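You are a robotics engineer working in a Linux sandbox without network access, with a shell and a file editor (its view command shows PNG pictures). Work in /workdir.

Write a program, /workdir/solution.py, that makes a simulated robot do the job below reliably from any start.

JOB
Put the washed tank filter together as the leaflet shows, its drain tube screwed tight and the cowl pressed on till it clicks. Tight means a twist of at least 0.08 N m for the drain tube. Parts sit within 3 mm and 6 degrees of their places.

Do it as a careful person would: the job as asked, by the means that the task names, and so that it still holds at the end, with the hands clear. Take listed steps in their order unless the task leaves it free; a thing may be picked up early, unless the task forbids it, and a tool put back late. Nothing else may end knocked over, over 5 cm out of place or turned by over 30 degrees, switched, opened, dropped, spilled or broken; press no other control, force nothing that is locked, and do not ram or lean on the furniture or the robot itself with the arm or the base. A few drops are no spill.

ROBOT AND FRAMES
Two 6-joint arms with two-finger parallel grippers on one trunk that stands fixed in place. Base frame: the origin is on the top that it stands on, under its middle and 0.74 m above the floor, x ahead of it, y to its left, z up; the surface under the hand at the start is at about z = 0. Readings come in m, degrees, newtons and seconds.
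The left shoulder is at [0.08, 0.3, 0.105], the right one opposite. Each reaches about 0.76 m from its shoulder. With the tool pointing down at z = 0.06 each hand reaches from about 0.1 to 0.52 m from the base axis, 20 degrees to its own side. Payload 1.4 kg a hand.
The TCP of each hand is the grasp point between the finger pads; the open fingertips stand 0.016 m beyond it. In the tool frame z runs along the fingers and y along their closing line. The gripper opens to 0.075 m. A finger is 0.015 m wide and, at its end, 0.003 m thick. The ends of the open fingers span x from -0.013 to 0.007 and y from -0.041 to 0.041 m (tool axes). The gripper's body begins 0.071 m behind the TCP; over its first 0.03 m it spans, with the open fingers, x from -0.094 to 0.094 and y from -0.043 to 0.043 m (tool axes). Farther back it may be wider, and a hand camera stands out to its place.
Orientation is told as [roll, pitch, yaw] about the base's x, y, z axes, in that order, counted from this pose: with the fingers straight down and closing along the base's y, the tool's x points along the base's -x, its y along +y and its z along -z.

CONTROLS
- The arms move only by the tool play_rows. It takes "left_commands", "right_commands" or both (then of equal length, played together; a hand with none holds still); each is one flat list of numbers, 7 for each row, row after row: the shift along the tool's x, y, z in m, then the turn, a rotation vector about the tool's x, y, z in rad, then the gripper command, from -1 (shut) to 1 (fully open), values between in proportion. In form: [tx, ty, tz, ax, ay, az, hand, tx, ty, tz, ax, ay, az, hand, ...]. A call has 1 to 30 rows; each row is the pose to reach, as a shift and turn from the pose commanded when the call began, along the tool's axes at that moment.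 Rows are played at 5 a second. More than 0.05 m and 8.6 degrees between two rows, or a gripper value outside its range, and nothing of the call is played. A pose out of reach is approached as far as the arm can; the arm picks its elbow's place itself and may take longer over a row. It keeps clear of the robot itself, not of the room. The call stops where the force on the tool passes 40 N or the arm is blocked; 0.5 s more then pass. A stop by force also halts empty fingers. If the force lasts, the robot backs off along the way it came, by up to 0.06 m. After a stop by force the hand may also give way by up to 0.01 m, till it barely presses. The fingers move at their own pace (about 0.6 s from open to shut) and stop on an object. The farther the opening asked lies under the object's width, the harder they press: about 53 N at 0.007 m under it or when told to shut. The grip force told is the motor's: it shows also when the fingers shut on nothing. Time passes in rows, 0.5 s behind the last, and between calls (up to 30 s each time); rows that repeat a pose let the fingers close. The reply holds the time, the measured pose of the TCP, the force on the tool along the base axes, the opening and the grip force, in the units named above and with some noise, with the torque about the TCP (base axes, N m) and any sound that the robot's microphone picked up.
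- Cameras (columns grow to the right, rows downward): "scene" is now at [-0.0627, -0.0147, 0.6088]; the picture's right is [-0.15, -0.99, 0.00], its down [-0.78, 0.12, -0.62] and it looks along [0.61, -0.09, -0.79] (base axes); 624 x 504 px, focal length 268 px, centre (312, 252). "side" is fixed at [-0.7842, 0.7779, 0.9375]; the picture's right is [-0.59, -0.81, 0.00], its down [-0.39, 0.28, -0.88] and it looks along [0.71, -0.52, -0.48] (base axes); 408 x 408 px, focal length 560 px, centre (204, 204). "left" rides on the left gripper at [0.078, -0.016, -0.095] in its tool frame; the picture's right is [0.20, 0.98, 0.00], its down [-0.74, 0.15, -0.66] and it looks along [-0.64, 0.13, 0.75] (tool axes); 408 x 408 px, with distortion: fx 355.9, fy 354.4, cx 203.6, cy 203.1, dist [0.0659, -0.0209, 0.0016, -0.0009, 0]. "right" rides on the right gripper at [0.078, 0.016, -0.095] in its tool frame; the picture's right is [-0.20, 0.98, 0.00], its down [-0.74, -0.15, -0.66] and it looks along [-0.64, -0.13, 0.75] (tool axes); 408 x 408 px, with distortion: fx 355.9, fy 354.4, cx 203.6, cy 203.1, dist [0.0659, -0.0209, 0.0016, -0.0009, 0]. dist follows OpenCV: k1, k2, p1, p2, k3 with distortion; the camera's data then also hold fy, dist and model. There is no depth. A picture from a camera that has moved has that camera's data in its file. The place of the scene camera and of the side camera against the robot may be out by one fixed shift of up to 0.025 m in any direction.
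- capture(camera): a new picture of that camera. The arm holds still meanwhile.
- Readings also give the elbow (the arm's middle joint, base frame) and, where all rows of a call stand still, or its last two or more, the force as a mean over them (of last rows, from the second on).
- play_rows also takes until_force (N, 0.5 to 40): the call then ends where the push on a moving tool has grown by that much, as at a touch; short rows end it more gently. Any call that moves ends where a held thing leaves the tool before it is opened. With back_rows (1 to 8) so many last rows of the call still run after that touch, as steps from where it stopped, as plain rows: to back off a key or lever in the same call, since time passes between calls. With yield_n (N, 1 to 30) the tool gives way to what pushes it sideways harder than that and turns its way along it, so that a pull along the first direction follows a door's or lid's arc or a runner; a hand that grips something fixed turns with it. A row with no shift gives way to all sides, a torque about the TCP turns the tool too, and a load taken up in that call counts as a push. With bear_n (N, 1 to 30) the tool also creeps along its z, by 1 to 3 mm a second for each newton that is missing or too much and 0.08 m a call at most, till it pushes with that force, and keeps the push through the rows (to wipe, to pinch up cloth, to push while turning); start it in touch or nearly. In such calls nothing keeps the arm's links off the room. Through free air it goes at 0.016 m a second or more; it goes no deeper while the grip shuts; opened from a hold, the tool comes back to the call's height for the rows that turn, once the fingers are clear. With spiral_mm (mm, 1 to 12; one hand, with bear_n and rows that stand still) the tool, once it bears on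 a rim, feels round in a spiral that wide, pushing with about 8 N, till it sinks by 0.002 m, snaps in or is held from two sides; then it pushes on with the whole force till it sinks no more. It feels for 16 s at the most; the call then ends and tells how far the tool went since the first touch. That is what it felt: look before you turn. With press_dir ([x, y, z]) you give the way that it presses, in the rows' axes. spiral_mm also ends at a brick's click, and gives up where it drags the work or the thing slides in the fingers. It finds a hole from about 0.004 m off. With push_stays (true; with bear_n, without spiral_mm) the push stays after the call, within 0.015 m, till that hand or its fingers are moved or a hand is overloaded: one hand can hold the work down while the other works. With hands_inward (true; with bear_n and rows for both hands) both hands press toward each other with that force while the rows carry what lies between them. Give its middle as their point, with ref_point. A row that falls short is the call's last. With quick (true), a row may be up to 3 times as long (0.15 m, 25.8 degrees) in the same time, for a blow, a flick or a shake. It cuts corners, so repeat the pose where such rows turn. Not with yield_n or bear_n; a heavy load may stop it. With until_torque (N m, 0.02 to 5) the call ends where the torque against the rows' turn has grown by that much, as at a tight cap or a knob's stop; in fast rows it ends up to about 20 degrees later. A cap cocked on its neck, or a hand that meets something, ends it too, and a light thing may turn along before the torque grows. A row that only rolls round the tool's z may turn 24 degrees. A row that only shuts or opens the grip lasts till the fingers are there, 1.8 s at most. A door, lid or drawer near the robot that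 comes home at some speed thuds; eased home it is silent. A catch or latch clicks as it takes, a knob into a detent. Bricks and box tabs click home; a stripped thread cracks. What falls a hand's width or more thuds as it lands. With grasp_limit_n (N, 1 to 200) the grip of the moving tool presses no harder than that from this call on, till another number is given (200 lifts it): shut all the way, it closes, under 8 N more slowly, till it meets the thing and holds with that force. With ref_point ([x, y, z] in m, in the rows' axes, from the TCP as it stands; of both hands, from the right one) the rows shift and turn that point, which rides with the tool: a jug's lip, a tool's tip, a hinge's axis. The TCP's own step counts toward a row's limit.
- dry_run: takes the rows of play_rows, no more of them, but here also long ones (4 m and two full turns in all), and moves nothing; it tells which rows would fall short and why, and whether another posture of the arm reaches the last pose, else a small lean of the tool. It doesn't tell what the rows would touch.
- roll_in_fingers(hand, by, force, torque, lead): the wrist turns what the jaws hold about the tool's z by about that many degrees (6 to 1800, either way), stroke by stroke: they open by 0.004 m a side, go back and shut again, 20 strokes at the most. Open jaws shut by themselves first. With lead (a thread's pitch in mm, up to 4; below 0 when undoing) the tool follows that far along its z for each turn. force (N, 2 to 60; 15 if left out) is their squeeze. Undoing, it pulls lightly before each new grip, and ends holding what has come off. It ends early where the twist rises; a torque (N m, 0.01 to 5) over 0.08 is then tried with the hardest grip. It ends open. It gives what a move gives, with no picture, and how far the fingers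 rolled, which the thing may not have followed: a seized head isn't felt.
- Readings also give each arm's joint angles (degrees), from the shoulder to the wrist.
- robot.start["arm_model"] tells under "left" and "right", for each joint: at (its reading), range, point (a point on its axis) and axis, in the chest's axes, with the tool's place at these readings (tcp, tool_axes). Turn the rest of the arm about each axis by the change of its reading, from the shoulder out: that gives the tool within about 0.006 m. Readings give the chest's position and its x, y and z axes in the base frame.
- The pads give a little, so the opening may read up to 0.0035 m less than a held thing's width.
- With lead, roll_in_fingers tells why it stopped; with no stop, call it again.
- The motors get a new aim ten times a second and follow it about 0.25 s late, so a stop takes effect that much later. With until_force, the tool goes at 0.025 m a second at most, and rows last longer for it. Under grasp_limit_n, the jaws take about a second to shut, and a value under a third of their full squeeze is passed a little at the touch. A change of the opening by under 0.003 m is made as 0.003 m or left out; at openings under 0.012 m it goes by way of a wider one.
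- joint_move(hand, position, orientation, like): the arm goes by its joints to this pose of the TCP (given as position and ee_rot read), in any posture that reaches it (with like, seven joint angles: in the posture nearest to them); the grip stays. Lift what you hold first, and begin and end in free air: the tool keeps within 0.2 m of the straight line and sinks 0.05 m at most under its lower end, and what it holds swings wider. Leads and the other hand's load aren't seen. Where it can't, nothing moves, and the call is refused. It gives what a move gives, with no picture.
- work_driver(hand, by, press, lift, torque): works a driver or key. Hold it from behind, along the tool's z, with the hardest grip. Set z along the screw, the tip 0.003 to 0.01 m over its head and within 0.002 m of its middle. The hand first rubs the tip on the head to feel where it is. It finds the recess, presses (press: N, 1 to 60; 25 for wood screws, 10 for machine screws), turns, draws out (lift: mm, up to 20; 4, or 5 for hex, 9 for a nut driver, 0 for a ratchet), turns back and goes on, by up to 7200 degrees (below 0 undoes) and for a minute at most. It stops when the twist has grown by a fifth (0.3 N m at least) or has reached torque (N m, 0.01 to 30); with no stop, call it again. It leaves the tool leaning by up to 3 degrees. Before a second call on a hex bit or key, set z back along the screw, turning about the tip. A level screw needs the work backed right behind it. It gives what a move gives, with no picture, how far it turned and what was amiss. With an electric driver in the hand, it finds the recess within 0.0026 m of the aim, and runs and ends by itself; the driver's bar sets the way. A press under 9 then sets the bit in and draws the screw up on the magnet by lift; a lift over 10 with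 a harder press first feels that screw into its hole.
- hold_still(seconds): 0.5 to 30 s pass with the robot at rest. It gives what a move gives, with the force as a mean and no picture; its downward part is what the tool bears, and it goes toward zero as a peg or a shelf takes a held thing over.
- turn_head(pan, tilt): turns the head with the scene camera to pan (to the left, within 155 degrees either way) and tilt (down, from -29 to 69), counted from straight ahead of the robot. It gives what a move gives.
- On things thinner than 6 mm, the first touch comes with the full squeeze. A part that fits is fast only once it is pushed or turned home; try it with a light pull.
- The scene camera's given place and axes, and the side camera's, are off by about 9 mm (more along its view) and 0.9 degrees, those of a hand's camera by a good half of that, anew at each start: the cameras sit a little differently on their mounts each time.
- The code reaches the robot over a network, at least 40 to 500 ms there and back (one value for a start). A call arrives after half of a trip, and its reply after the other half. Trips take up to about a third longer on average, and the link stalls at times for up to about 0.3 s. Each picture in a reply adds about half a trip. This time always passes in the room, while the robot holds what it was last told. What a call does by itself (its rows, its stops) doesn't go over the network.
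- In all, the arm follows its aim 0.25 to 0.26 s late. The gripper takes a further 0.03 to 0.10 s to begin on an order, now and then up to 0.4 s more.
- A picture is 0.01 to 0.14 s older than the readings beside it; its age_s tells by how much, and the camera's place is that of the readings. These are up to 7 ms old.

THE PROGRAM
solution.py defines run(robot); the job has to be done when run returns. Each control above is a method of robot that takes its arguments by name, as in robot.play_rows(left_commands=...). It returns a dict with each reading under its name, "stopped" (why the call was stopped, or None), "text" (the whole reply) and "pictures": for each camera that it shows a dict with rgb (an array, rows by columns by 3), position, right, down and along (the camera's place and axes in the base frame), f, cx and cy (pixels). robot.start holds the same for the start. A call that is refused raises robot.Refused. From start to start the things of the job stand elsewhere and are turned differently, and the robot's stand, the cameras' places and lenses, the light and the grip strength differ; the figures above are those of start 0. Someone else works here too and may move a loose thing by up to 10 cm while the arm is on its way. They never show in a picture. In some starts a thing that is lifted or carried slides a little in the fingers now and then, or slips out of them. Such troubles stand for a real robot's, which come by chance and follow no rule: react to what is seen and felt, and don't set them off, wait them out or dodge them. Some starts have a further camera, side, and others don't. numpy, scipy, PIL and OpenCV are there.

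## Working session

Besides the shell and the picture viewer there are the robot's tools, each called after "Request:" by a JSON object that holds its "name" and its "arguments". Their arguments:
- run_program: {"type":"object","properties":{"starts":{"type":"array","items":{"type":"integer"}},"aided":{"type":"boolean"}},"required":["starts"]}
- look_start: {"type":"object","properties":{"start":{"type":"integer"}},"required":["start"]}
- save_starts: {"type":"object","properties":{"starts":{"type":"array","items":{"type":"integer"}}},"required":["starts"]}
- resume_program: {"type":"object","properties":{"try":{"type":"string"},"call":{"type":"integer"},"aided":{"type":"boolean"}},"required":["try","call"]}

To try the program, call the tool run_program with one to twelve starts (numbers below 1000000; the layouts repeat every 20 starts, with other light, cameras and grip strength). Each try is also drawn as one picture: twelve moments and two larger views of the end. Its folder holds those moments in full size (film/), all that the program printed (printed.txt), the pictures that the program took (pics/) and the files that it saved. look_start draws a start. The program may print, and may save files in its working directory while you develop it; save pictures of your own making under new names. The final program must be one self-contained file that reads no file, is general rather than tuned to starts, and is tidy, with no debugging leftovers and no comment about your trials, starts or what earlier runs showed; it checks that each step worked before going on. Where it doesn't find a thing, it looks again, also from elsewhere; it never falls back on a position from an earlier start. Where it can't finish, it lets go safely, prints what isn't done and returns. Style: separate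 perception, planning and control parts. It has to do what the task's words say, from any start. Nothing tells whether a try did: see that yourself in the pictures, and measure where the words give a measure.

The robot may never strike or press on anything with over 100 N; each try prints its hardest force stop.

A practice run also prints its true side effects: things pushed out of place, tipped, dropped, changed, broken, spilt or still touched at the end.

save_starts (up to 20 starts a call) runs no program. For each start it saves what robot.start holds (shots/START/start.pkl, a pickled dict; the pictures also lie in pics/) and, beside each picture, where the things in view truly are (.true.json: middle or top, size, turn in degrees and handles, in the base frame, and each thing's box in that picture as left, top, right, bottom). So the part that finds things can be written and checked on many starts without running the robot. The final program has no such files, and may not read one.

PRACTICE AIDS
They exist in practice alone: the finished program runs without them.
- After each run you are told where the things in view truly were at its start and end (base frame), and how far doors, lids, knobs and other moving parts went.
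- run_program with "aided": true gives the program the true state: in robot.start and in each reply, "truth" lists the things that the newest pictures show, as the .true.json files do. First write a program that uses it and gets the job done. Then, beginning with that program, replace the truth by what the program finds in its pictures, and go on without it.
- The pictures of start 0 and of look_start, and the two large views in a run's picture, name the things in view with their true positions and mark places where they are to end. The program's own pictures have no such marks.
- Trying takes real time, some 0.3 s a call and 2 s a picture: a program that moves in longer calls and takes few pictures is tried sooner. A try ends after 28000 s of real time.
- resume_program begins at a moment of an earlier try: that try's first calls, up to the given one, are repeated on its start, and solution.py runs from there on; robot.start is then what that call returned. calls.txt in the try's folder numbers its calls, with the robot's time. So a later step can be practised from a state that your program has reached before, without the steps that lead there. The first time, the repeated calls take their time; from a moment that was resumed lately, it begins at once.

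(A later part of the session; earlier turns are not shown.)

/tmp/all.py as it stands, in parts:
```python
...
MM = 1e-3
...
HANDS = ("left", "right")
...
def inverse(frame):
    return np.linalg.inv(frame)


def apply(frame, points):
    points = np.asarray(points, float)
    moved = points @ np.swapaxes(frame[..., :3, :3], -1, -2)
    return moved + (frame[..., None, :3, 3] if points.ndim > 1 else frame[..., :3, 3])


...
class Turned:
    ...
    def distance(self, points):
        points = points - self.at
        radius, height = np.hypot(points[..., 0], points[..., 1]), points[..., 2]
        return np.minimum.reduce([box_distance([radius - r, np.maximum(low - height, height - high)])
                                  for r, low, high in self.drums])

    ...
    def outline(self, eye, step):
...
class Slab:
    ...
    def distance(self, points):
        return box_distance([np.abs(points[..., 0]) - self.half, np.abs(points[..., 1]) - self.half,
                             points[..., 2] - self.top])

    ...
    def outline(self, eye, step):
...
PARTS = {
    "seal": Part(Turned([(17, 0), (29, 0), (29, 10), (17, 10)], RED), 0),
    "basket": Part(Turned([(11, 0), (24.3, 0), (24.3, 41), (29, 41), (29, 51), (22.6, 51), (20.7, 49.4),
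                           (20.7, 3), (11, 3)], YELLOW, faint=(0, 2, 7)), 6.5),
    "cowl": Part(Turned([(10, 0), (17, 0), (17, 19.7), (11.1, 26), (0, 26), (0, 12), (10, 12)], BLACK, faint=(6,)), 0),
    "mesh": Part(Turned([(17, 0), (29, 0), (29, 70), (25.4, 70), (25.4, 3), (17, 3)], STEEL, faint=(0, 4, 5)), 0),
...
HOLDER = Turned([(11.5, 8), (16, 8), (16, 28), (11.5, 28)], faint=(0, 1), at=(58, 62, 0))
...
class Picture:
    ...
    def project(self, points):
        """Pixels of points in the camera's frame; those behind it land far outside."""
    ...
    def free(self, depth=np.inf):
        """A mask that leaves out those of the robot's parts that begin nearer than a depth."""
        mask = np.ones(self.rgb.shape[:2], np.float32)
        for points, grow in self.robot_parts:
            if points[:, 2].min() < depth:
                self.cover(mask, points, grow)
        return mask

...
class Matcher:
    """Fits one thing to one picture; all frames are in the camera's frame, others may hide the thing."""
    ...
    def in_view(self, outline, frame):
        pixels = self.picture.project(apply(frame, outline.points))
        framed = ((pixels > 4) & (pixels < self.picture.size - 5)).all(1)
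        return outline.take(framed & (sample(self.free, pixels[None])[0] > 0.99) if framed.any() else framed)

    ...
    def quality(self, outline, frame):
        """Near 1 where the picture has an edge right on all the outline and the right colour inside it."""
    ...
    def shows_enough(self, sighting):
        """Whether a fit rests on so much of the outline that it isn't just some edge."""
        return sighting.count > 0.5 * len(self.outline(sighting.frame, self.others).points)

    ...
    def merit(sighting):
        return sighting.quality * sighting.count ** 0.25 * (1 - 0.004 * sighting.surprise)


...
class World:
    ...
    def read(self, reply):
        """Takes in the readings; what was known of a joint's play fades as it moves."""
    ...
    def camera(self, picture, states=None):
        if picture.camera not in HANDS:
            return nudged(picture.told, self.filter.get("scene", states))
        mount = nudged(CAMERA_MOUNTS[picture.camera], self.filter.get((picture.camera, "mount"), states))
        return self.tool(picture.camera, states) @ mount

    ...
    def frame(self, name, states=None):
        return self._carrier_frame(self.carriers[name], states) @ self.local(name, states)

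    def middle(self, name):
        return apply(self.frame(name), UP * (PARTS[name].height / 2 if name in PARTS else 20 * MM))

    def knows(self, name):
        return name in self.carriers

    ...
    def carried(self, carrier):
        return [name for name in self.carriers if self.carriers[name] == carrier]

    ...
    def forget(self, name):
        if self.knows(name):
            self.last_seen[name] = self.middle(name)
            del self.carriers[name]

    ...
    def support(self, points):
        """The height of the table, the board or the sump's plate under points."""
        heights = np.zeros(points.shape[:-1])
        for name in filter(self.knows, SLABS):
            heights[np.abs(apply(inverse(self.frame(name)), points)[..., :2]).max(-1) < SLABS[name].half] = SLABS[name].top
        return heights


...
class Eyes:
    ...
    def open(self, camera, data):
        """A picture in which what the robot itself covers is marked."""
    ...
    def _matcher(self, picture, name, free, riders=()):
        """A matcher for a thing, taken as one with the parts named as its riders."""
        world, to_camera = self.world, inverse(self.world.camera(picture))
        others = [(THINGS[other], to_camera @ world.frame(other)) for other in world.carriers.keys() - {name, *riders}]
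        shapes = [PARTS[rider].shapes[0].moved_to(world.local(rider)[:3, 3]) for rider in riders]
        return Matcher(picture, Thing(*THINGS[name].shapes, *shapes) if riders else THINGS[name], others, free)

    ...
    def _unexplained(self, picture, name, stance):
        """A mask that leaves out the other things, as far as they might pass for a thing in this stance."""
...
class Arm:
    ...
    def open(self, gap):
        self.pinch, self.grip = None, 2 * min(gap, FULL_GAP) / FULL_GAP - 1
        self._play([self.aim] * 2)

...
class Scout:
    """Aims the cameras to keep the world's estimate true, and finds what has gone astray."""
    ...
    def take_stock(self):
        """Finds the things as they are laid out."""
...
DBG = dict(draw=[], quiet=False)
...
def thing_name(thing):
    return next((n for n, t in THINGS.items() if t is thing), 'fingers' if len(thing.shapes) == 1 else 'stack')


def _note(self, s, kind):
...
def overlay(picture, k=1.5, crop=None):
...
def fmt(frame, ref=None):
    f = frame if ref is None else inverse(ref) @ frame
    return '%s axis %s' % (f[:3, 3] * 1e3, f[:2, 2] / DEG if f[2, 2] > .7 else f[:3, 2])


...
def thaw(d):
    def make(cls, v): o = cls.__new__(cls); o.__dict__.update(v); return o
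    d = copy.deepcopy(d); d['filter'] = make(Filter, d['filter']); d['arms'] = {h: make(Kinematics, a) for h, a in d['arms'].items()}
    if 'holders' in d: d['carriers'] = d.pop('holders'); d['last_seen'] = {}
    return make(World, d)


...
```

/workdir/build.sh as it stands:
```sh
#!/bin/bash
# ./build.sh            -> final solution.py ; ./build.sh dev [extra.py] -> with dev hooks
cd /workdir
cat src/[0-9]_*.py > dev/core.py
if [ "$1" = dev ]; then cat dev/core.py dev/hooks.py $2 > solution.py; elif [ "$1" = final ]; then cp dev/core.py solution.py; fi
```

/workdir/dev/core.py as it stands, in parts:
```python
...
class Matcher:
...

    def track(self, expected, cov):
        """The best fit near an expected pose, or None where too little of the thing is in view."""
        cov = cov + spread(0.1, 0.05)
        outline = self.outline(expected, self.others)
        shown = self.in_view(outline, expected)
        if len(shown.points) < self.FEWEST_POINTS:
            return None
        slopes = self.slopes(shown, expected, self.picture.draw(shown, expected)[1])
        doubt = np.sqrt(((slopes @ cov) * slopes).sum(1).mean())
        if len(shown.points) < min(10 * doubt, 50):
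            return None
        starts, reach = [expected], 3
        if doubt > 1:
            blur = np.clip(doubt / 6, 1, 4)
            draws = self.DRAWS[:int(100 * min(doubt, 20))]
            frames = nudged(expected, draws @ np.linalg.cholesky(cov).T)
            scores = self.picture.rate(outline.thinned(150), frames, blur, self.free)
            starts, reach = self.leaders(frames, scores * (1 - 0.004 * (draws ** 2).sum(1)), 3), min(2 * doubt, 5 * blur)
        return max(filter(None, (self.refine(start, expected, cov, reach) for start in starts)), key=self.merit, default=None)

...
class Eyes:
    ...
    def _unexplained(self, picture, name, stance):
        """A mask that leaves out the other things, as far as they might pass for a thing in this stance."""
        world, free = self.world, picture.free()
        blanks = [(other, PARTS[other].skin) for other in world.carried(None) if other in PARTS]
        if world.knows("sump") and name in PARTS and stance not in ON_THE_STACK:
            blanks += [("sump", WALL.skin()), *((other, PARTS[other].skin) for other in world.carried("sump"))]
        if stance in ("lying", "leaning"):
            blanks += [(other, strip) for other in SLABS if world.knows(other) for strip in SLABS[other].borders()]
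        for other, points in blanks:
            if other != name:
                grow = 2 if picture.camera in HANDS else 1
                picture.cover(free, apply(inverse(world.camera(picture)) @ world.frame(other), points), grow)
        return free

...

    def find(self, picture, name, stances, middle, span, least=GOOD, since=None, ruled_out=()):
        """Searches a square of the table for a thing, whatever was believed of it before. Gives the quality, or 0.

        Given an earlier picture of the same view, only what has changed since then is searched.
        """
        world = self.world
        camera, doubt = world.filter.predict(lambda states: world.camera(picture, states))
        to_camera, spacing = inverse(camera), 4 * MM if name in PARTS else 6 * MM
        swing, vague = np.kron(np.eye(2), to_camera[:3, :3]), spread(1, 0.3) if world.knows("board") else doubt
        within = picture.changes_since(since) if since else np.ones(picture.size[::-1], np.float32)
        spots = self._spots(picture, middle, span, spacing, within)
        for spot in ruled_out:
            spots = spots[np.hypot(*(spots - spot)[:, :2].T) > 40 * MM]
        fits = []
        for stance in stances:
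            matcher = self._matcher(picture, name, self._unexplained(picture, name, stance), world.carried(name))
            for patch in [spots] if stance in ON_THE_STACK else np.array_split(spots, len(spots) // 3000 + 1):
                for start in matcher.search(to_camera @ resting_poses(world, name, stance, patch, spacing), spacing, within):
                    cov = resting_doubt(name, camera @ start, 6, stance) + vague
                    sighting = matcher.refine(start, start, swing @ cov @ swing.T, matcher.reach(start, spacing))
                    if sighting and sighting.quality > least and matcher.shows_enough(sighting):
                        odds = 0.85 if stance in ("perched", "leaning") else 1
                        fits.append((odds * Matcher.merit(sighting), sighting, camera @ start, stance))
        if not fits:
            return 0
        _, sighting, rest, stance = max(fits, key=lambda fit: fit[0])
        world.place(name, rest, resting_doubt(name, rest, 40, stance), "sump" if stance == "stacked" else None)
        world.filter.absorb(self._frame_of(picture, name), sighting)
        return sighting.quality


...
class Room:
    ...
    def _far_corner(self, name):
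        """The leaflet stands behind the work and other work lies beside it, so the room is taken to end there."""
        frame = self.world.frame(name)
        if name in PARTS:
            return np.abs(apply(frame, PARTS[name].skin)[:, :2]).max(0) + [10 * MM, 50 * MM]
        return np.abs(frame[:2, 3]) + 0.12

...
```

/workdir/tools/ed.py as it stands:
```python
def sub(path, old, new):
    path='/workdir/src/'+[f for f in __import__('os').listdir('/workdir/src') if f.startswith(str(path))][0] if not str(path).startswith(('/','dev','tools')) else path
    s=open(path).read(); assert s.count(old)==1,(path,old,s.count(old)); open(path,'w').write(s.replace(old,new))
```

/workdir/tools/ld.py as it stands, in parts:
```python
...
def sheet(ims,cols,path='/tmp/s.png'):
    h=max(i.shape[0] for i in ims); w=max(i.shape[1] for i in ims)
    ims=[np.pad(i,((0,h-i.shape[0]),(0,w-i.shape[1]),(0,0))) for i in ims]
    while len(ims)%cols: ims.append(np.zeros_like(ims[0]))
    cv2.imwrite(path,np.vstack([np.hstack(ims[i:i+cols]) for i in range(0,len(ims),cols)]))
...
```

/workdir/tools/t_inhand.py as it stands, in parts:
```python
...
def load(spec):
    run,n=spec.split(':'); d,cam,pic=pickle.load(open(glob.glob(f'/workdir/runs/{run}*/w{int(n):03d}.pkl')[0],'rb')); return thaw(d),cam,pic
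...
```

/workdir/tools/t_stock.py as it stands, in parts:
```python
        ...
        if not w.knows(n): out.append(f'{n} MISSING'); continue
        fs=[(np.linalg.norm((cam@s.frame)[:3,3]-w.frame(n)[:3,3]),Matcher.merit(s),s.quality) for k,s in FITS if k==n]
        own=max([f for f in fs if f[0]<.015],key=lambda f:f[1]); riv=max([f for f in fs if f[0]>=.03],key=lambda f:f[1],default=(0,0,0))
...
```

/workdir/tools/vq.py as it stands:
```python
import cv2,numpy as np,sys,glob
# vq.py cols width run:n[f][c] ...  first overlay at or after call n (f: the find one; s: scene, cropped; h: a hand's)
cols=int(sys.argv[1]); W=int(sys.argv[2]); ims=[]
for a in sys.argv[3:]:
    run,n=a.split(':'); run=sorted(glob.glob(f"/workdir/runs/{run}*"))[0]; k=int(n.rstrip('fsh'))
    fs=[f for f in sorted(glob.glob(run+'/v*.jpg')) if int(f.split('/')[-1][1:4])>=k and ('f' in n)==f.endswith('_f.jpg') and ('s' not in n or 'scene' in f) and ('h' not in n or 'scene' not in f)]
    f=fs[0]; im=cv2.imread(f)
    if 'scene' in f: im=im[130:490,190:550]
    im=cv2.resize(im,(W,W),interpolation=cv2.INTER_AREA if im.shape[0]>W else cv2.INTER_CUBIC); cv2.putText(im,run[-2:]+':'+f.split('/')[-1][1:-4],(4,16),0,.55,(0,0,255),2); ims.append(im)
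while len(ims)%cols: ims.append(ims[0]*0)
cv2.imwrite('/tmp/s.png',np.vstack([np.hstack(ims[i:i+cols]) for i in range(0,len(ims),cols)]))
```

```bash
cd /workdir && cat > /tmp/e.py <<'E'
exec(open('/workdir/tools/ed.py').read())
sub(3,'''        if stance in ("lying", "leaning"):
            blanks += [(other, strip)''','''        if name in PARTS:
            blanks += [(other, strip)''')
sub(3,'''    def find(self, picture, name, stances''','''    def _odds(self, name, frame, stance):
        """How likely a thing is to rest at a frame: less so if it leans, and much less where another part is."""
        others = [apply(inverse(frame) @ self.world.frame(other), PARTS[other].skin)
                  for other in self.world.carried(None) if other in PARTS and other != name]
        taken = name in PARTS and any(PARTS[name].distance(skin).min() < -5 * MM for skin in others)
        return 0.6 if taken else 0.85 if stance in ("perched", "leaning") else 1

    def find(self, picture, name, stances''')
sub(3,'''                        odds = 0.85 if stance in ("perched", "leaning") else 1
                        fits.append((odds * Matcher.merit(sighting), sighting, camera @ start, stance))''','''                        merit = self._odds(name, camera @ sighting.frame, stance) * Matcher.merit(sighting)
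                        fits.append((merit, sighting, camera @ start, stance))''')
E
python3 /tmp/e.py && ./build.sh && sed -i 's/Matcher.merit(s),s.quality)/Matcher.merit(s)*sc.eyes._odds(n,cam@s.frame,"upright"),s.quality)/' tools/t_stock.py && (python3 tools/t_stock.py 038 037 > /tmp/a.txt 2>&1 &  python3 tools/t_stock.py 036 > /tmp/b.txt 2>&1; wait); cat /tmp/a.txt /tmp/b.txt | tr -s ' '; ls runs | tail -70 | tr '\n' ' '
```

```text
038_start130 mesh (38,-65) q0.51 m1.43/0.74 
038_start132 mesh (35,-67) q0.43 m1.25/0.49 tube (7,125) q0.66 m1.99/1.54
038_start133 mesh (48,-52) q0.55 m1.50/0.46 
038_start134 mesh (45,-69) q0.61 m1.65/0.78 
038_start136 mesh (50,-52) q0.55 m1.67/0.96 
038_start138 mesh MISSING 
038_start139 mesh (48,-53) q0.50 m1.41/0.84 
038_start141 mesh (50,-52) q0.46 m1.42/1.16 
038_start143 mesh (49,-52) q0.51 m1.42/0.81 
038_start147 mesh (60,-55) q0.52 m1.53/0.57 
038_start156 mesh (49,-52) q0.49 m1.43/0.46 
038_start159 mesh MISSING 
037_start104 mesh (49,-52) q0.52 m1.46/0.67 
037_start112 mesh (34,-67) q0.59 m1.58/0.61 tube (7,125) q0.61 m1.71/1.34
037_start113 mesh (47,-52) q0.44 m1.20/0.50 
037_start114 mesh (45,-69) q0.53 m1.51/0.62 
037_start115 mesh (28,-66) q0.57 m1.61/0.73 
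037_start116 mesh (47,-53) q0.53 m1.41/0.37 
037_start117 mesh (48,-52) q0.48 m1.29/0.82 
037_start118 mesh (49,-52) q0.48 m1.42/0.54 
037_start119 mesh (48,-54) q0.52 m1.39/0.80 tube (30,48) q0.63 m1.75/1.74
037_start121 mesh (50,-53) q0.47 m1.38/0.81 tube (37,-6) q0.74 m2.22/1.80
037_start124 mesh (49,-53) q0.44 m1.29/0.61 
037_start127 mesh (58,-56) q0.53 m1.37/0.61 
036_start100 mesh (48,-52) q0.49 m1.30/0.72 
036_start101 mesh (50,-52) q0.45 m1.39/0.90 
036_start102 mesh (49,-52) q0.61 m1.70/0.72 
036_start103 mesh (48,-53) q0.55 m1.47/0.73 
036_start104 mesh (48,-53) q0.50 m1.41/0.86 
036_start105 mesh (49,-52) q0.51 m1.52/0.90 
036_start106 mesh (49,-52) q0.51 m1.46/1.00 
036_start107 mesh (59,-55) q0.46 m1.34/0.63 
036_start108 mesh (49,-52) q0.60 m1.66/0.93 
036_start109 mesh (48,-52) q0.60 m1.67/0.79 
036_start110 mesh (39,-65) q0.61 m1.71/0.72 
036_start111 mesh (48,-52) q0.48 m1.32/0.85 
026_start57 026_start59 026_start61 027_start61 028_start60 028_start62 028_start63 028_start64 028_start65 028_start66 028_start67 028_start68 028_start69 028_start73 028_start74 028_start81 029_start68 030_start68 030_start70 030_start71 030_start72 030_start75 030_start76 030_start77 030_start78 030_start79 030_start80 030_start82 030_start84 031_start68 032_start72 033_start77 034_start75 035_start79 036_start100 036_start101 036_start102 036_start103 036_start104 036_start105 036_start106 036_start107 036_start108 036_start109 036_start110 036_start111 037_start104 037_start112 037_start113 037_start114 037_start115 037_start116 037_start117 037_start118 037_start119 037_start121 037_start124 037_start127 038_start130 038_start132 038_start133 038_start134 038_start136 038_start138 038_start139 038_start141 038_start143 038_start147 038_start156 038_start159 
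```

```bash
cd /workdir && ls runs/030_start70 | head -8; cat > tools/t_stock.py <<'E'
# replays the first overview of past runs; prints for each part the best fit and the best rival elsewhere
exec(open('/workdir/tools/ld.py').read())
import sys,glob,json
DBG['quiet']=True
os.chdir('/tmp')
FITS=[]
_ref=Matcher.refine
def ref(self,*a,**k):
    s=_ref(self,*a,**k)
    if s and self.shows_enough(s): FITS.append((thing_name(self.thing),s))
    return s
Matcher.refine=ref
class R:
    def capture(s,camera): return dict(pictures={camera:s.pic})
    def turn_head(s,**k): pass
for pat in sys.argv[1:]:
  for r in sorted(glob.glob(f'/workdir/runs/{pat}*')):
    if not os.path.exists(r+'/w004.pkl'): continue
    before,cam,pic=pickle.load(open(r+'/w004.pkl','rb'))
    if cam!='scene' or before['carriers']: continue
    w=thaw(before); rb=R(); rb.pic=pic; rb.start=dict(pictures={h:None for h in HANDS})
    sc=Scout(rb,w,{}); sc.park=lambda *a:None; sc.eyes.calibrate=lambda *a:None
    sc._read=lambda c: setattr(sc,'picture',sc.eyes.open(c,pic))
    FITS.clear(); sc.take_stock(); cam=w.camera(sc.picture); out=[]
    for n in PARTS:
        fs=[(cam@s.frame,Matcher.merit(s)*sc.eyes._odds(n,cam@s.frame,"upright"),s.quality,s.count) for k,s in FITS if k==n]
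        if not fs: out.append(f'{n} NOFIT'); continue
        own=max(fs,key=lambda f:f[1]); riv=max([f for f in fs if np.linalg.norm((f[0]-own[0])[:3,3])>=.03],key=lambda f:f[1],default=(0,0,0))
        p=(inverse(w.frame('board'))@own[0])[:2,3]*1e3
        out.append(f'{n}{"" if w.knows(n) else " MISSING"} ({p[0]:.0f},{p[1]:.0f}) q{own[2]:.2f} n{own[3]} m{own[1]:.2f}/{riv[1]:.2f} rq{riv[2]:.2f}' if n in('mesh',) or riv[1]>.75*own[1] or not w.knows(n) else '')
    print(r[-12:],' '.join(out),flush=True)
E
python3 tools/t_stock.py 038_start138 038_start159 038_start132 037_start119 037_start113| tr -s ' '; grep -h "find tube ly" runs/037_start119/trace.txt runs/038_start139/trace.txt | head -3
```

```text
calls.txt
ck004.pkl
ck021.pkl
ck043.pkl
ck072.pkl
ck089.pkl
ck110.pkl
ck125.pkl
038_start138 mesh MISSING (48,-54) q0.36 n71 m1.04/0.50 rq0.28 
038_start159 mesh MISSING (48,-52) q0.38 n67 m1.07/0.84 rq0.28 
038_start132 mesh (35,-67) q0.43 n73 m1.25/0.49 rq0.27 tube (7,125) q0.66 n82 m1.99/1.54 rq0.55
037_start119 mesh (48,-54) q0.52 n52 m1.39/0.80 rq0.30 tube (29,47) q0.63 n61 m1.75/1.74 rq0.62
037_start113 mesh (47,-52) q0.44 n54 m1.20/0.50 rq0.17 
   #4 find tube ly in scene span 0.13 -> q0.62 [316.51  73.03  18.28] axis [ 0.33 -0.94  0.05] (2.4s)
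   #4 find tube ly in scene span 0.13 -> q0.70 [298.49  31.89  18.  ] axis [ 0.34 -0.94  0.04] (2.5s)
```

```bash
cd /workdir && cat > /tmp/v.py <<'E'
import sys
sys.argv=['x']
exec(open('/workdir/tools/t_stock.py').read())
ims=[]
for r in ('037_start119','038_start132','037_start121'):
    before,cam,pic=pickle.load(open(f'/workdir/runs/{r}/w004.pkl','rb'))
    w=thaw(before); rb=R(); rb.pic=pic; rb.start=dict(pictures={h:None for h in HANDS})
    sc=Scout(rb,w,{}); sc.park=lambda *a:None; sc.eyes.calibrate=lambda *a:None
    sc._read=lambda c: setattr(sc,'picture',sc.eyes.open(c,pic))
    FITS.clear(); sc.take_stock(); cam=w.camera(sc.picture); p=sc.picture
    fs=sorted([s for k,s in FITS if k=='tube'],key=lambda s:-Matcher.merit(s))
    c=p.project(apply(inverse(cam),w.middle('tube')))
    for s in fs[:4]:
        DBG['draw']=[]; m=sc.eyes._matcher(p,'tube',sc.eyes._unexplained(p,'tube','lying')); _note(m,s,'S')
        im,tx=overlay(p,4,(c[0]-60,c[1]-45,c[0]+60,c[1]+45)); ims.append(im); print(r,tx,fmt(cam@s.frame),Matcher.merit(s))
sheet(ims,4)
E
python3 /tmp/v.py
```

```text
037_start119 tube* q0.63 n60 s1 [355.17 -15.58  10.48] axis [-0.37  0.93  0.04] 1.7482162922238327
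037_start119 tube* q0.62 n62 s0 [315.83  72.8   18.4 ] axis [ 0.33 -0.94  0.05] 1.7446281254594085
037_start119 tube* q0.53 n65 s0 [370.19 -57.19  18.74] axis [-0.43  0.9   0.03] 1.4999449893389778
037_start119 tube* q0.48 n72 s0 [365.04 -43.32  19.15] axis [-0.46  0.89  0.04] 1.401344953180613
038_start132 tube* q0.66 n82 s0 [334.88  22.03  18.9 ] axis [ 0.23 -0.97  0.07] 1.9910869877131114
038_start132 tube* q0.57 n76 s0 [339.03  10.56  17.58] axis [ 0.26 -0.96  0.04] 1.6947801323140936
038_start132 tube* q0.55 n64 s0 [341.31  -7.33  17.83] axis [ 0.34 -0.94  0.05] 1.5427642754389204
038_start132 tube* q0.43 n93 s0 [ 379.   -112.84   17.89] axis [-0.35  0.93  0.04] 1.3386077731752741
037_start121 tube* q0.74 n85 s1 [195.66 -31.56  17.79] axis [-0.43  0.9   0.09] 2.2205779561005756
037_start121 tube* q0.73 n60 s0 [156.48  55.9   18.43] axis [ 0.39 -0.92  0.05] 2.0302809840448544
037_start121 tube* q0.70 n43 s0 [151.9   66.87  18.38] axis [ 0.38 -0.92  0.06] 1.7997075022724707
037_start121 tube* q0.51 n65 s0 [145.98  95.25  17.71] axis [ 0.31 -0.95  0.04] 1.443729390962037
```

View /tmp/s.png

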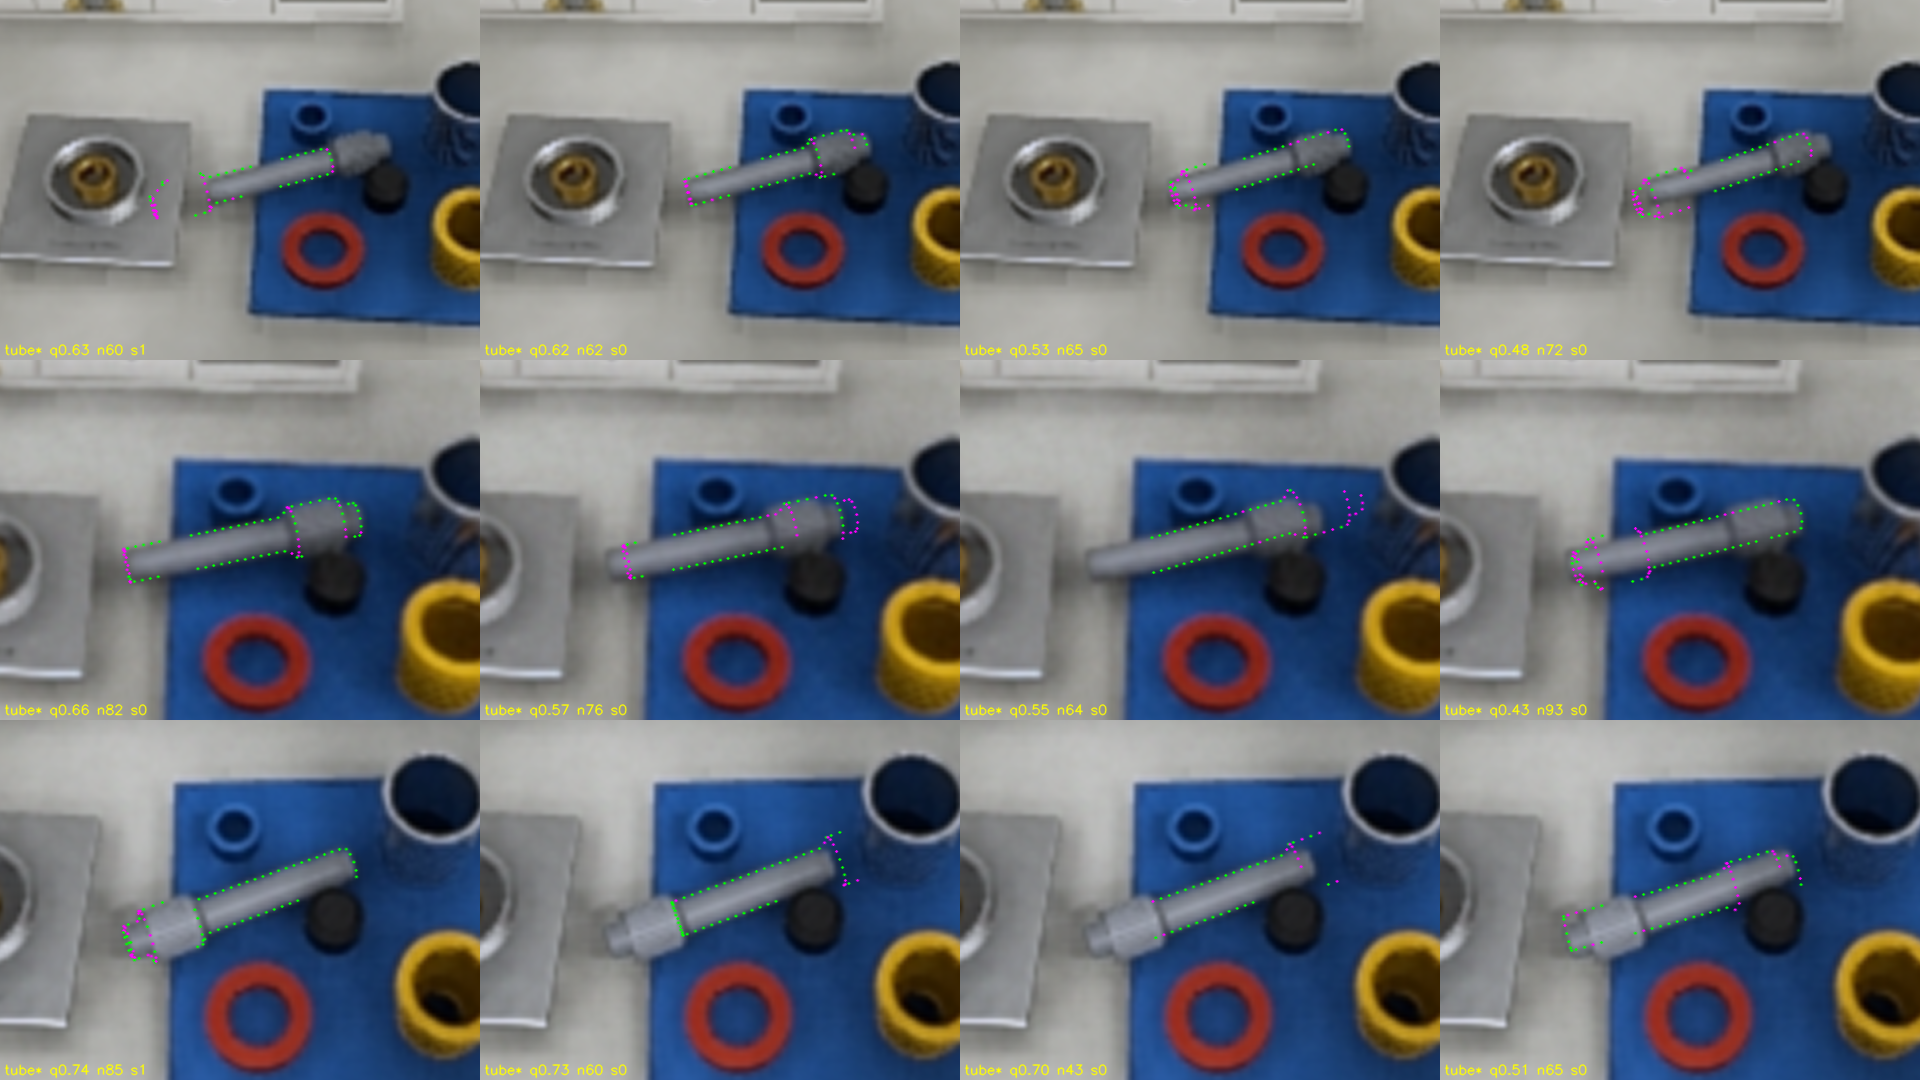

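```bash
cd /workdir && cat > /tmp/e.py <<'E'
exec(open('/workdir/tools/ed.py').read())
sub(3,'''        """Searches a square of the table for a thing, whatever was believed of it before. Gives the quality, or 0.

        Given an earlier picture of the same view, only what has changed since then is searched.
''','''        """Searches a square of the table for a thing, whatever was believed of it before. Gives the quality, or 0.

        A fit is judged both with and without the other things blanked out. Given an earlier picture of the same
        view, only what has changed since then is searched.
''')
sub(3,'''        fits = []
        for stance in stances:''','''        fits, unblanked = [], self._matcher(picture, name, picture.free(), world.carried(name))
        for stance in stances:''')
sub(3,'''                    if sighting and sighting.quality > least and matcher.shows_enough(sighting):
                        merit = self._odds(name, camera @ sighting.frame, stance) * Matcher.merit(sighting)
                        fits.append((merit, sighting, camera @ start, stance))
''','''                    if sighting and matcher.shows_enough(sighting):
                        sighting = sighting._replace(quality=(sighting.quality + unblanked.quality_at(sighting.frame)) / 2)
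                        merit = self._odds(name, camera @ sighting.frame, stance) * Matcher.merit(sighting)
                        fits += [(merit, sighting, camera @ start, stance)] * bool(sighting.quality > least)
''')
sub(3,'''    def track(self, expected, cov):''','''    def quality_at(self, frame):
        return self.quality(self.in_view(self.outline(frame, self.others), frame), frame)

    def track(self, expected, cov):''')
E
python3 /tmp/e.py && ./build.sh && python3 - <<'E'
s=open('/workdir/tools/t_stock.py').read()
s=s.replace("FITS.append((thing_name(self.thing),s))","FITS.append((thing_name(self.thing),s._replace(quality=(s.quality+Matcher(self.picture,self.thing,self.others,self.picture.free()).quality_at(s.frame))/2)))")
open('/workdir/tools/t_stock.py','w').write(s)
E
(python3 tools/t_stock.py 038 037 028 > /tmp/a.txt 2>&1 &  python3 tools/t_stock.py 036 030 026 > /tmp/b.txt 2>&1; wait); cat /tmp/a.txt /tmp/b.txt | tr -s ' '
```

```text
038_start130 mesh (38,-65) q0.50 n64 m1.41/0.77 rq0.25 
038_start132 mesh (35,-67) q0.42 n73 m1.24/0.51 rq0.16 
038_start133 mesh (48,-52) q0.52 n53 m1.42/0.41 rq0.15 
038_start134 mesh (45,-69) q0.59 n52 m1.57/0.76 rq0.26 
038_start136 mesh (50,-52) q0.58 n88 m1.77/0.93 rq0.30 
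038_start138 mesh MISSING (48,-54) q0.37 n71 m1.08/0.49 rq0.27 
038_start139 mesh (48,-53) q0.50 n65 m1.41/0.84 rq0.29 
038_start141 mesh (50,-52) q0.51 n88 m1.55/1.06 rq0.34 
038_start143 mesh (48,-52) q0.52 n60 m1.44/0.80 rq0.28 
038_start147 mesh (59,-55) q0.54 n76 m1.59/0.58 rq0.31 
038_start156 mesh (49,-52) q0.53 n72 m1.55/0.39 rq0.21 
038_start159 mesh (48,-52) q0.41 n67 m1.18/0.81 rq0.27 tube (-10,135) q0.70 n81 m2.09/1.61 rq0.54
037_start104 mesh (48,-52) q0.52 n62 m1.47/0.69 rq0.23 
037_start112 mesh (34,-67) q0.57 n51 m1.53/0.58 rq0.20 tube (8,125) q0.62 n61 m1.73/1.32 rq0.46
037_start113 mesh (47,-52) q0.43 n54 m1.17/0.49 rq0.17 
037_start114 mesh (45,-69) q0.50 n65 m1.43/0.61 rq0.20 
037_start115 mesh (28,-66) q0.55 n65 m1.55/0.74 rq0.25 
037_start116 mesh (47,-53) q0.50 n50 m1.33/0.33 rq0.20 
037_start117 mesh (48,-52) q0.49 n54 m1.33/0.77 rq0.28 
037_start118 mesh (49,-52) q0.50 n76 m1.47/0.52 rq0.27 
037_start119 mesh (48,-54) q0.51 n52 m1.37/0.72 rq0.27 tube (-10,136) q0.61 n61 m1.71/1.64 rq0.59
037_start121 mesh (50,-53) q0.51 n73 m1.48/0.73 rq0.24 
037_start124 mesh (48,-53) q0.45 n74 m1.33/0.61 rq0.20 
037_start127 mesh (57,-56) q0.52 n46 m1.34/0.58 rq0.20 
/028_start60 mesh (48,-52) q0.66 n62 m1.84/0.80 rq0.28 
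/028_start62 mesh (49,-53) q0.55 n85 m1.66/0.91 rq0.28 
/028_start63 mesh (48,-53) q0.52 n59 m1.44/0.75 rq0.25 
/028_start64 mesh (47,-53) q0.51 n51 m1.36/0.46 rq0.16 
/028_start65 mesh (47,-53) q0.49 n54 m1.32/0.52 rq0.30 
/028_start66 mesh (47,-53) q0.47 n63 m1.31/0.57 rq0.20 
/028_start67 mesh (58,-55) q0.49 n53 m1.31/0.63 rq0.22 
/028_start68 mesh (49,-52) q0.58 n61 m1.62/0.57 rq0.20 
/028_start69 mesh (49,-53) q0.62 n52 m1.65/0.70 rq0.24 
/028_start73 mesh (48,-51) q0.48 n51 m1.29/0.65 rq0.22 tube (2,81) q0.62 n54 m1.69/1.35 rq0.46
/028_start74 mesh (46,-68) q0.58 n70 m1.66/0.85 rq0.27 
/028_start81 mesh (50,-53) q0.45 n73 m1.33/0.42 rq0.13 
036_start100 mesh (47,-52) q0.47 n50 m1.25/0.69 rq0.24 
036_start101 mesh (50,-52) q0.50 n88 m1.53/0.82 rq0.26 
036_start102 mesh (49,-52) q0.59 n61 m1.66/0.67 rq0.24 
036_start103 mesh (48,-53) q0.54 n52 m1.44/0.70 rq0.24 
036_start104 mesh (48,-53) q0.52 n62 m1.45/0.87 rq0.31 
036_start105 mesh (48,-52) q0.53 n78 m1.56/0.94 rq0.30 
036_start106 mesh (48,-52) q0.51 n66 m1.46/0.94 rq0.31 
036_start107 mesh (59,-55) q0.49 n75 m1.43/0.59 rq0.32 
036_start108 mesh (49,-52) q0.61 n59 m1.68/0.88 rq0.29 
036_start109 mesh (48,-52) q0.59 n60 m1.64/0.74 rq0.25 
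036_start110 mesh (38,-65) q0.59 n63 m1.65/0.70 rq0.23 
036_start111 mesh (48,-52) q0.48 n57 m1.31/0.77 rq0.26 
/030_start68 mesh (49,-52) q0.58 n59 m1.61/0.59 rq0.20 
/030_start70 mesh (38,-66) q0.54 n59 m1.50/0.77 rq0.26 
/030_start71 mesh (49,-53) q0.54 n71 m1.58/0.90 rq0.29 
/030_start72 mesh (35,-67) q0.59 n56 m1.61/0.43 rq0.26 tube (7,125) q0.67 n64 m1.89/1.52 rq0.52
/030_start75 mesh (30,-66) q0.51 n76 m1.51/0.67 rq0.21 
/030_start76 mesh (47,-54) q0.44 n48 m1.17/0.39 rq0.24 
/030_start77 mesh (48,-52) q0.48 n54 m1.29/0.74 rq0.26 
/030_start78 mesh (49,-52) q0.46 n80 m1.38/0.54 rq0.30 
/030_start79 mesh (48,-53) q0.46 n51 m1.23/0.70 rq0.26 
/030_start80 mesh (48,-53) q0.48 n63 m1.35/0.70 rq0.25 
/030_start82 mesh (49,-52) q0.56 n72 m1.62/0.62 rq0.20 
/030_start84 mesh (47,-53) q0.51 n53 m1.39/0.74 rq0.25 tube (126,200) q0.44 n73 m1.29/1.15 rq0.41
/026_start40 mesh (48,-52) q0.55 n63 m1.53/0.66 rq0.23 
/026_start42 mesh (49,-52) q0.57 n85 m1.72/0.68 rq0.22 
/026_start43 mesh (47,-52) q0.47 n61 m1.32/0.66 rq0.22 
/026_start44 mesh (48,-52) q0.45 n82 m1.36/0.80 rq0.26 
/026_start46 mesh (48,-52) q0.53 n69 m1.52/0.96 rq0.33 
/026_start47 mesh (58,-55) q0.53 n52 m1.43/0.48 rq0.29 
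/026_start51 mesh (48,-52) q0.63 n52 m1.70/0.99 rq0.37 
/026_start52 mesh (35,-66) q0.50 n81 m1.50/0.67 rq0.21 tube (8,124) q0.69 n88 m2.12/1.64 rq0.54
/026_start55 mesh (30,-66) q0.51 n70 m1.47/0.79 rq0.26 
/026_start57 mesh (48,-52) q0.48 n72 m1.39/0.75 rq0.25 
/026_start59 mesh (48,-52) q0.46 n68 m1.31/0.72 rq0.24 
/026_start61 mesh (50,-51) q0.51 n70 m1.47/0.58 rq0.20 
```

```bash
cd /workdir && grep -m12 -E "find|Setback" runs/030_start84/trace.txt | cut -c1-140; for r in runs/0{26,28,30,36,37,38}_*; do grep -m1 "find tube up" $r/trace.txt | sed 's/.*-> //' | cut -c1-5; done | sort | uniq -c | tr '\n' ' '; python3 tools/vq.py 1 900 030_start84:4f
```

```text
   #4 find board up in scene span 0.40 -> q0.75 [338.24 -87.52  -0.  ] axis [-0. -0.] (1.6s)
   #4 find sump up in scene span 0.40 -> q0.61 [341.64 121.65  -0.  ] axis [-0. -0.] (1.8s)
   #4 find seal up in scene span 0.13 -> q0.91 [287.42 -36.64   8.2 ] axis [0.01 0.01] (0.1s)
   #4 find basket up in scene span 0.13 -> q0.83 [ 284.47 -138.04    8.21] axis [-0.02  0.07] (0.1s)
   #4 find cowl up in scene span 0.13 -> q0.85 [338.26 -82.33   8.2 ] axis [-0.   -0.01] (0.1s)
   #4 find mesh up in scene span 0.13 -> q0.48 [ 383.68 -140.62    8.2 ] axis [0.03 0.07] (0.1s)
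   #4 find tube up in scene span 0.01 -> q0.40 [396.26 -26.31   8.2 ] axis [-0.01 -0.06] (0.0s)
Setback: something holds the left hand back
   #93 find mesh up,ly,st,pe,le in right span 0.04 -> q0.67 [ 381.25 -130.33    8.07] axis [-0.16 -0.22] (1.4s)
Setback: the basket is not where it was
   #145 find basket up,ly,in,st,pe,le in right span 0.04 -> q0.87 [ 308.76 -114.83    8.21] axis [-0.34 -0.15] (1.4s)
     29 q0.00       1 q0.40       1 q0.44       1 q0.50       1 q0.51       3 q0.54       6 q0.55       1 q0.56       1 q0.57       1 q0.58       3 q0.59       1 q0.60       5 q0.61       4 q0.62       1 q0.63       4 q0.65       2 q0.66       2 q0.67       3 q0.68       2 q0.69 
```

View /tmp/s.png

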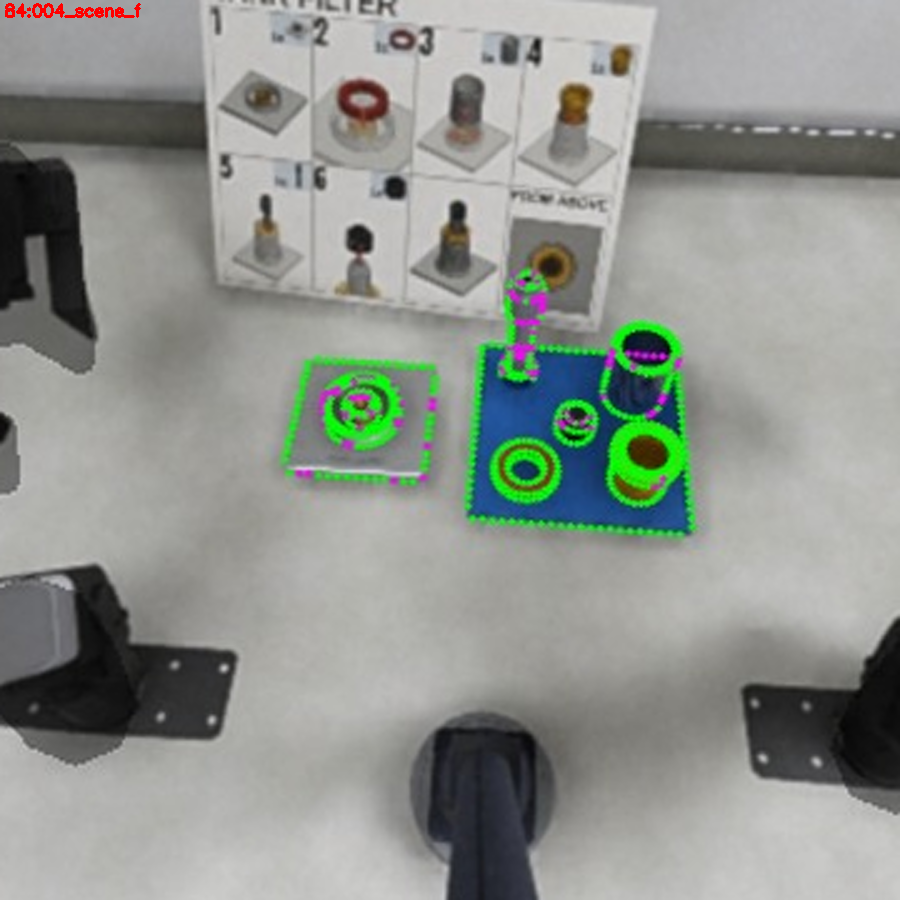

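```bash
cd /workdir && cat > /tmp/e.py <<'E'
exec(open('/workdir/tools/ed.py').read())
sub(3,'''        """How likely a thing is to rest at a frame: less so if it leans, and much less where another part is."""
        others = [apply(inverse(frame) @ self.world.frame(other), PARTS[other].skin)
                  for other in self.world.carried(None) if other in PARTS and other != name]
        taken = name in PARTS and any(PARTS[name].distance(skin).min() < -5 * MM for skin in others)
        return 0.6 if taken else 0.85 if stance in ("perched", "leaning") else 1
''','''        """How likely a thing is to rest at a frame: less so if it leans, and much less where it would cut into others."""
        if name not in PARTS:
            return 1
        world, skin = self.world, apply(frame, PARTS[name].skin)
        gaps = [PARTS[name].distance(apply(inverse(frame) @ world.frame(other), PARTS[other].skin))
                for other in world.carried(None) if other in PARTS and other != name]
        cuts_in = np.concatenate([skin[:, 2] - world.support(skin), *gaps]).min() < -5 * MM
        return 0.6 if cuts_in else 0.85 if stance in ("perched", "leaning") else 1
''')
E
python3 /tmp/e.py && ./build.sh && cat > tools/t_tube.py <<'E'
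import sys,glob
pats=sys.argv[1:]; sys.argv=['x']
exec(open('/workdir/tools/t_stock.py').read())
for pat in pats:
  for r in sorted(glob.glob(f'/workdir/runs/{pat}*')):
    if not os.path.exists(r+'/w004.pkl'): continue
    before,cam,pic=pickle.load(open(r+'/w004.pkl','rb'))
    if cam!='scene' or before['carriers']: continue
    w=thaw(before); rb=R(); rb.pic=pic; rb.start=dict(pictures={h:None for h in HANDS})
    sc=Scout(rb,w,{}); sc.park=lambda *a:None; sc.eyes.calibrate=lambda *a:None
    sc._read=lambda c: setattr(sc,'picture',sc.eyes.open(c,pic))
    sc.take_stock(); w.forget('tube'); lay=int(r.split('start')[1])%20
    up=sc.eyes.find(sc.picture,'tube',['upright'],apply(w.frame('board'),HOLDER.at),10*MM,0.05); w.forget('tube')
    ly=sc.eyes.find(sc.picture,'tube',['lying'],w.middle('board'),.13,0.05)
    print('LY' if lay in (1,7,12,13,16,18,19) else 'UP',lay,r[-8:],'up %.2f ly %.2f'%(up,ly),((inverse(w.frame('board'))@w.frame('tube'))[:2,3]*1e3).round() if ly else '',flush=True)
E
(python3 tools/t_tube.py 038 037 028 > /tmp/a.txt 2>&1 &  python3 tools/t_tube.py 036 030 026 > /tmp/b.txt 2>&1; wait); cat /tmp/a.txt /tmp/b.txt | sort -k1,1 -k2,2n | tr -s ' ' | paste - - 
```

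```text
LY 1 _start61 up 0.08 ly 0.72 [36. -6.]	LY 1 _start81 up 0.10 ly 0.74 [37. -6.]
LY 1 start101 up 0.07 ly 0.77 [37. -6.]	LY 1 start121 up 0.00 ly 0.74 [37. -7.]
LY 1 start141 up 0.00 ly 0.78 [36. -6.]	LY 7 _start47 up 0.13 ly 0.72 [111. -11.]
LY 7 _start67 up 0.13 ly 0.71 [111. -12.]	LY 7 start107 up 0.09 ly 0.77 [110. -12.]
LY 7 start127 up 0.11 ly 0.71 [111. -12.]	LY 7 start147 up 0.07 ly 0.75 [111. -12.]
LY 12 _start52 up 0.08 ly 0.69 [ 8. 124.]	LY 12 _start72 up 0.14 ly 0.67 [ 8. 125.]
LY 12 start112 up 0.12 ly 0.62 [ 7. 125.]	LY 12 start132 up 0.11 ly 0.67 [ 7. 125.]
LY 13 _start73 up 0.00 ly 0.63 [ 1. 81.]	LY 13 start113 up 0.05 ly 0.71 [ 7. 76.]
LY 13 start133 up 0.06 ly 0.68 [ 2. 81.]	LY 16 _start76 up 0.09 ly 0.57 [-4. 48.]
LY 16 start116 up 0.10 ly 0.60 [-3. 47.]	LY 16 start136 up 0.06 ly 0.65 [-3. 46.]
LY 16 start156 up 0.14 ly 0.66 [-4. 47.]	LY 18 _start78 up 0.08 ly 0.80 [64. 10.]
LY 18 start118 up 0.00 ly 0.79 [64. 10.]	LY 18 start138 up 0.08 ly 0.79 [64. 10.]
LY 19 _start59 up 0.00 ly 0.67 [-11. 135.]	LY 19 _start79 up 0.05 ly 0.61 [ -9. 136.]
LY 19 start119 up 0.08 ly 0.61 [-10. 136.]	LY 19 start139 up 0.07 ly 0.69 [ -9. 135.]
LY 19 start159 up 0.07 ly 0.69 [-10. 135.]	UP 0 _start40 up 0.64 ly 0.37 [28. 62.]
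UP 0 _start60 up 0.63 ly 0.38 [31. 59.]	UP 0 _start80 up 0.59 ly 0.37 [47. 64.]
UP 0 start100 up 0.63 ly 0.35 [122. 202.]	UP 2 _start42 up 0.68 ly 0.38 [31. 68.]
UP 2 _start62 up 0.69 ly 0.41 [25. 61.]	UP 2 _start82 up 0.66 ly 0.28 [-105. 29.]
UP 2 start102 up 0.71 ly 0.35 [31. 57.]	UP 3 _start43 up 0.49 ly 0.38 [29. 60.]
UP 3 _start63 up 0.57 ly 0.43 [135. 175.]	UP 3 start103 up 0.51 ly 0.47 [137. 191.]
UP 3 start143 up 0.55 ly 0.42 [135. 185.]	UP 4 _start44 up 0.54 ly 0.40 [128. 197.]
UP 4 _start64 up 0.43 ly 0.46 [128. 198.]	UP 4 _start84 up 0.39 ly 0.44 [127. 200.]
UP 4 start104 up 0.54 ly 0.50 [129. 188.]	UP 4 start104 up 0.57 ly 0.48 [129. 188.]
UP 4 start124 up 0.50 ly 0.36 [129. 198.]	UP 5 _start65 up 0.62 ly 0.28 [135. -75.]
UP 5 start105 up 0.67 ly 0.38 [29. 62.]	UP 6 _start46 up 0.60 ly 0.33 [145. 167.]
UP 6 _start66 up 0.51 ly 0.48 [146. 188.]	UP 6 start106 up 0.58 ly 0.51 [141. 168.]
UP 8 _start68 up 0.66 ly 0.38 [30. 59.]	UP 8 _start68 up 0.66 ly 0.40 [30. 66.]
UP 8 start108 up 0.63 ly 0.47 [182. 60.]	UP 9 _start69 up 0.55 ly 0.41 [28. 62.]
UP 9 start109 up 0.55 ly 0.44 [25. 68.]	UP 10 _start70 up 0.52 ly 0.33 [30. 64.]
UP 10 start110 up 0.60 ly 0.40 [21. 62.]	UP 10 start130 up 0.59 ly 0.36 [31. 62.]
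UP 11 _start51 up 0.54 ly 0.40 [135. 171.]	UP 11 _start71 up 0.56 ly 0.40 [144. 185.]
UP 11 start111 up 0.59 ly 0.42 [141. 191.]	UP 14 _start74 up 0.65 ly 0.37 [27. 50.]
UP 14 start114 up 0.63 ly 0.36 [32. 54.]	UP 14 start134 up 0.70 ly 0.41 [-109. -105.]
UP 15 _start55 up 0.62 ly 0.33 [31. 67.]	UP 15 _start75 up 0.62 ly 0.38 [31. 68.]
UP 15 start115 up 0.60 ly 0.38 [30. 68.]	UP 17 _start57 up 0.65 ly 0.38 [38. 58.]
UP 17 _start77 up 0.67 ly 0.46 [50. 58.]	UP 17 start117 up 0.67 ly 0.39 [-112. 29.]
```

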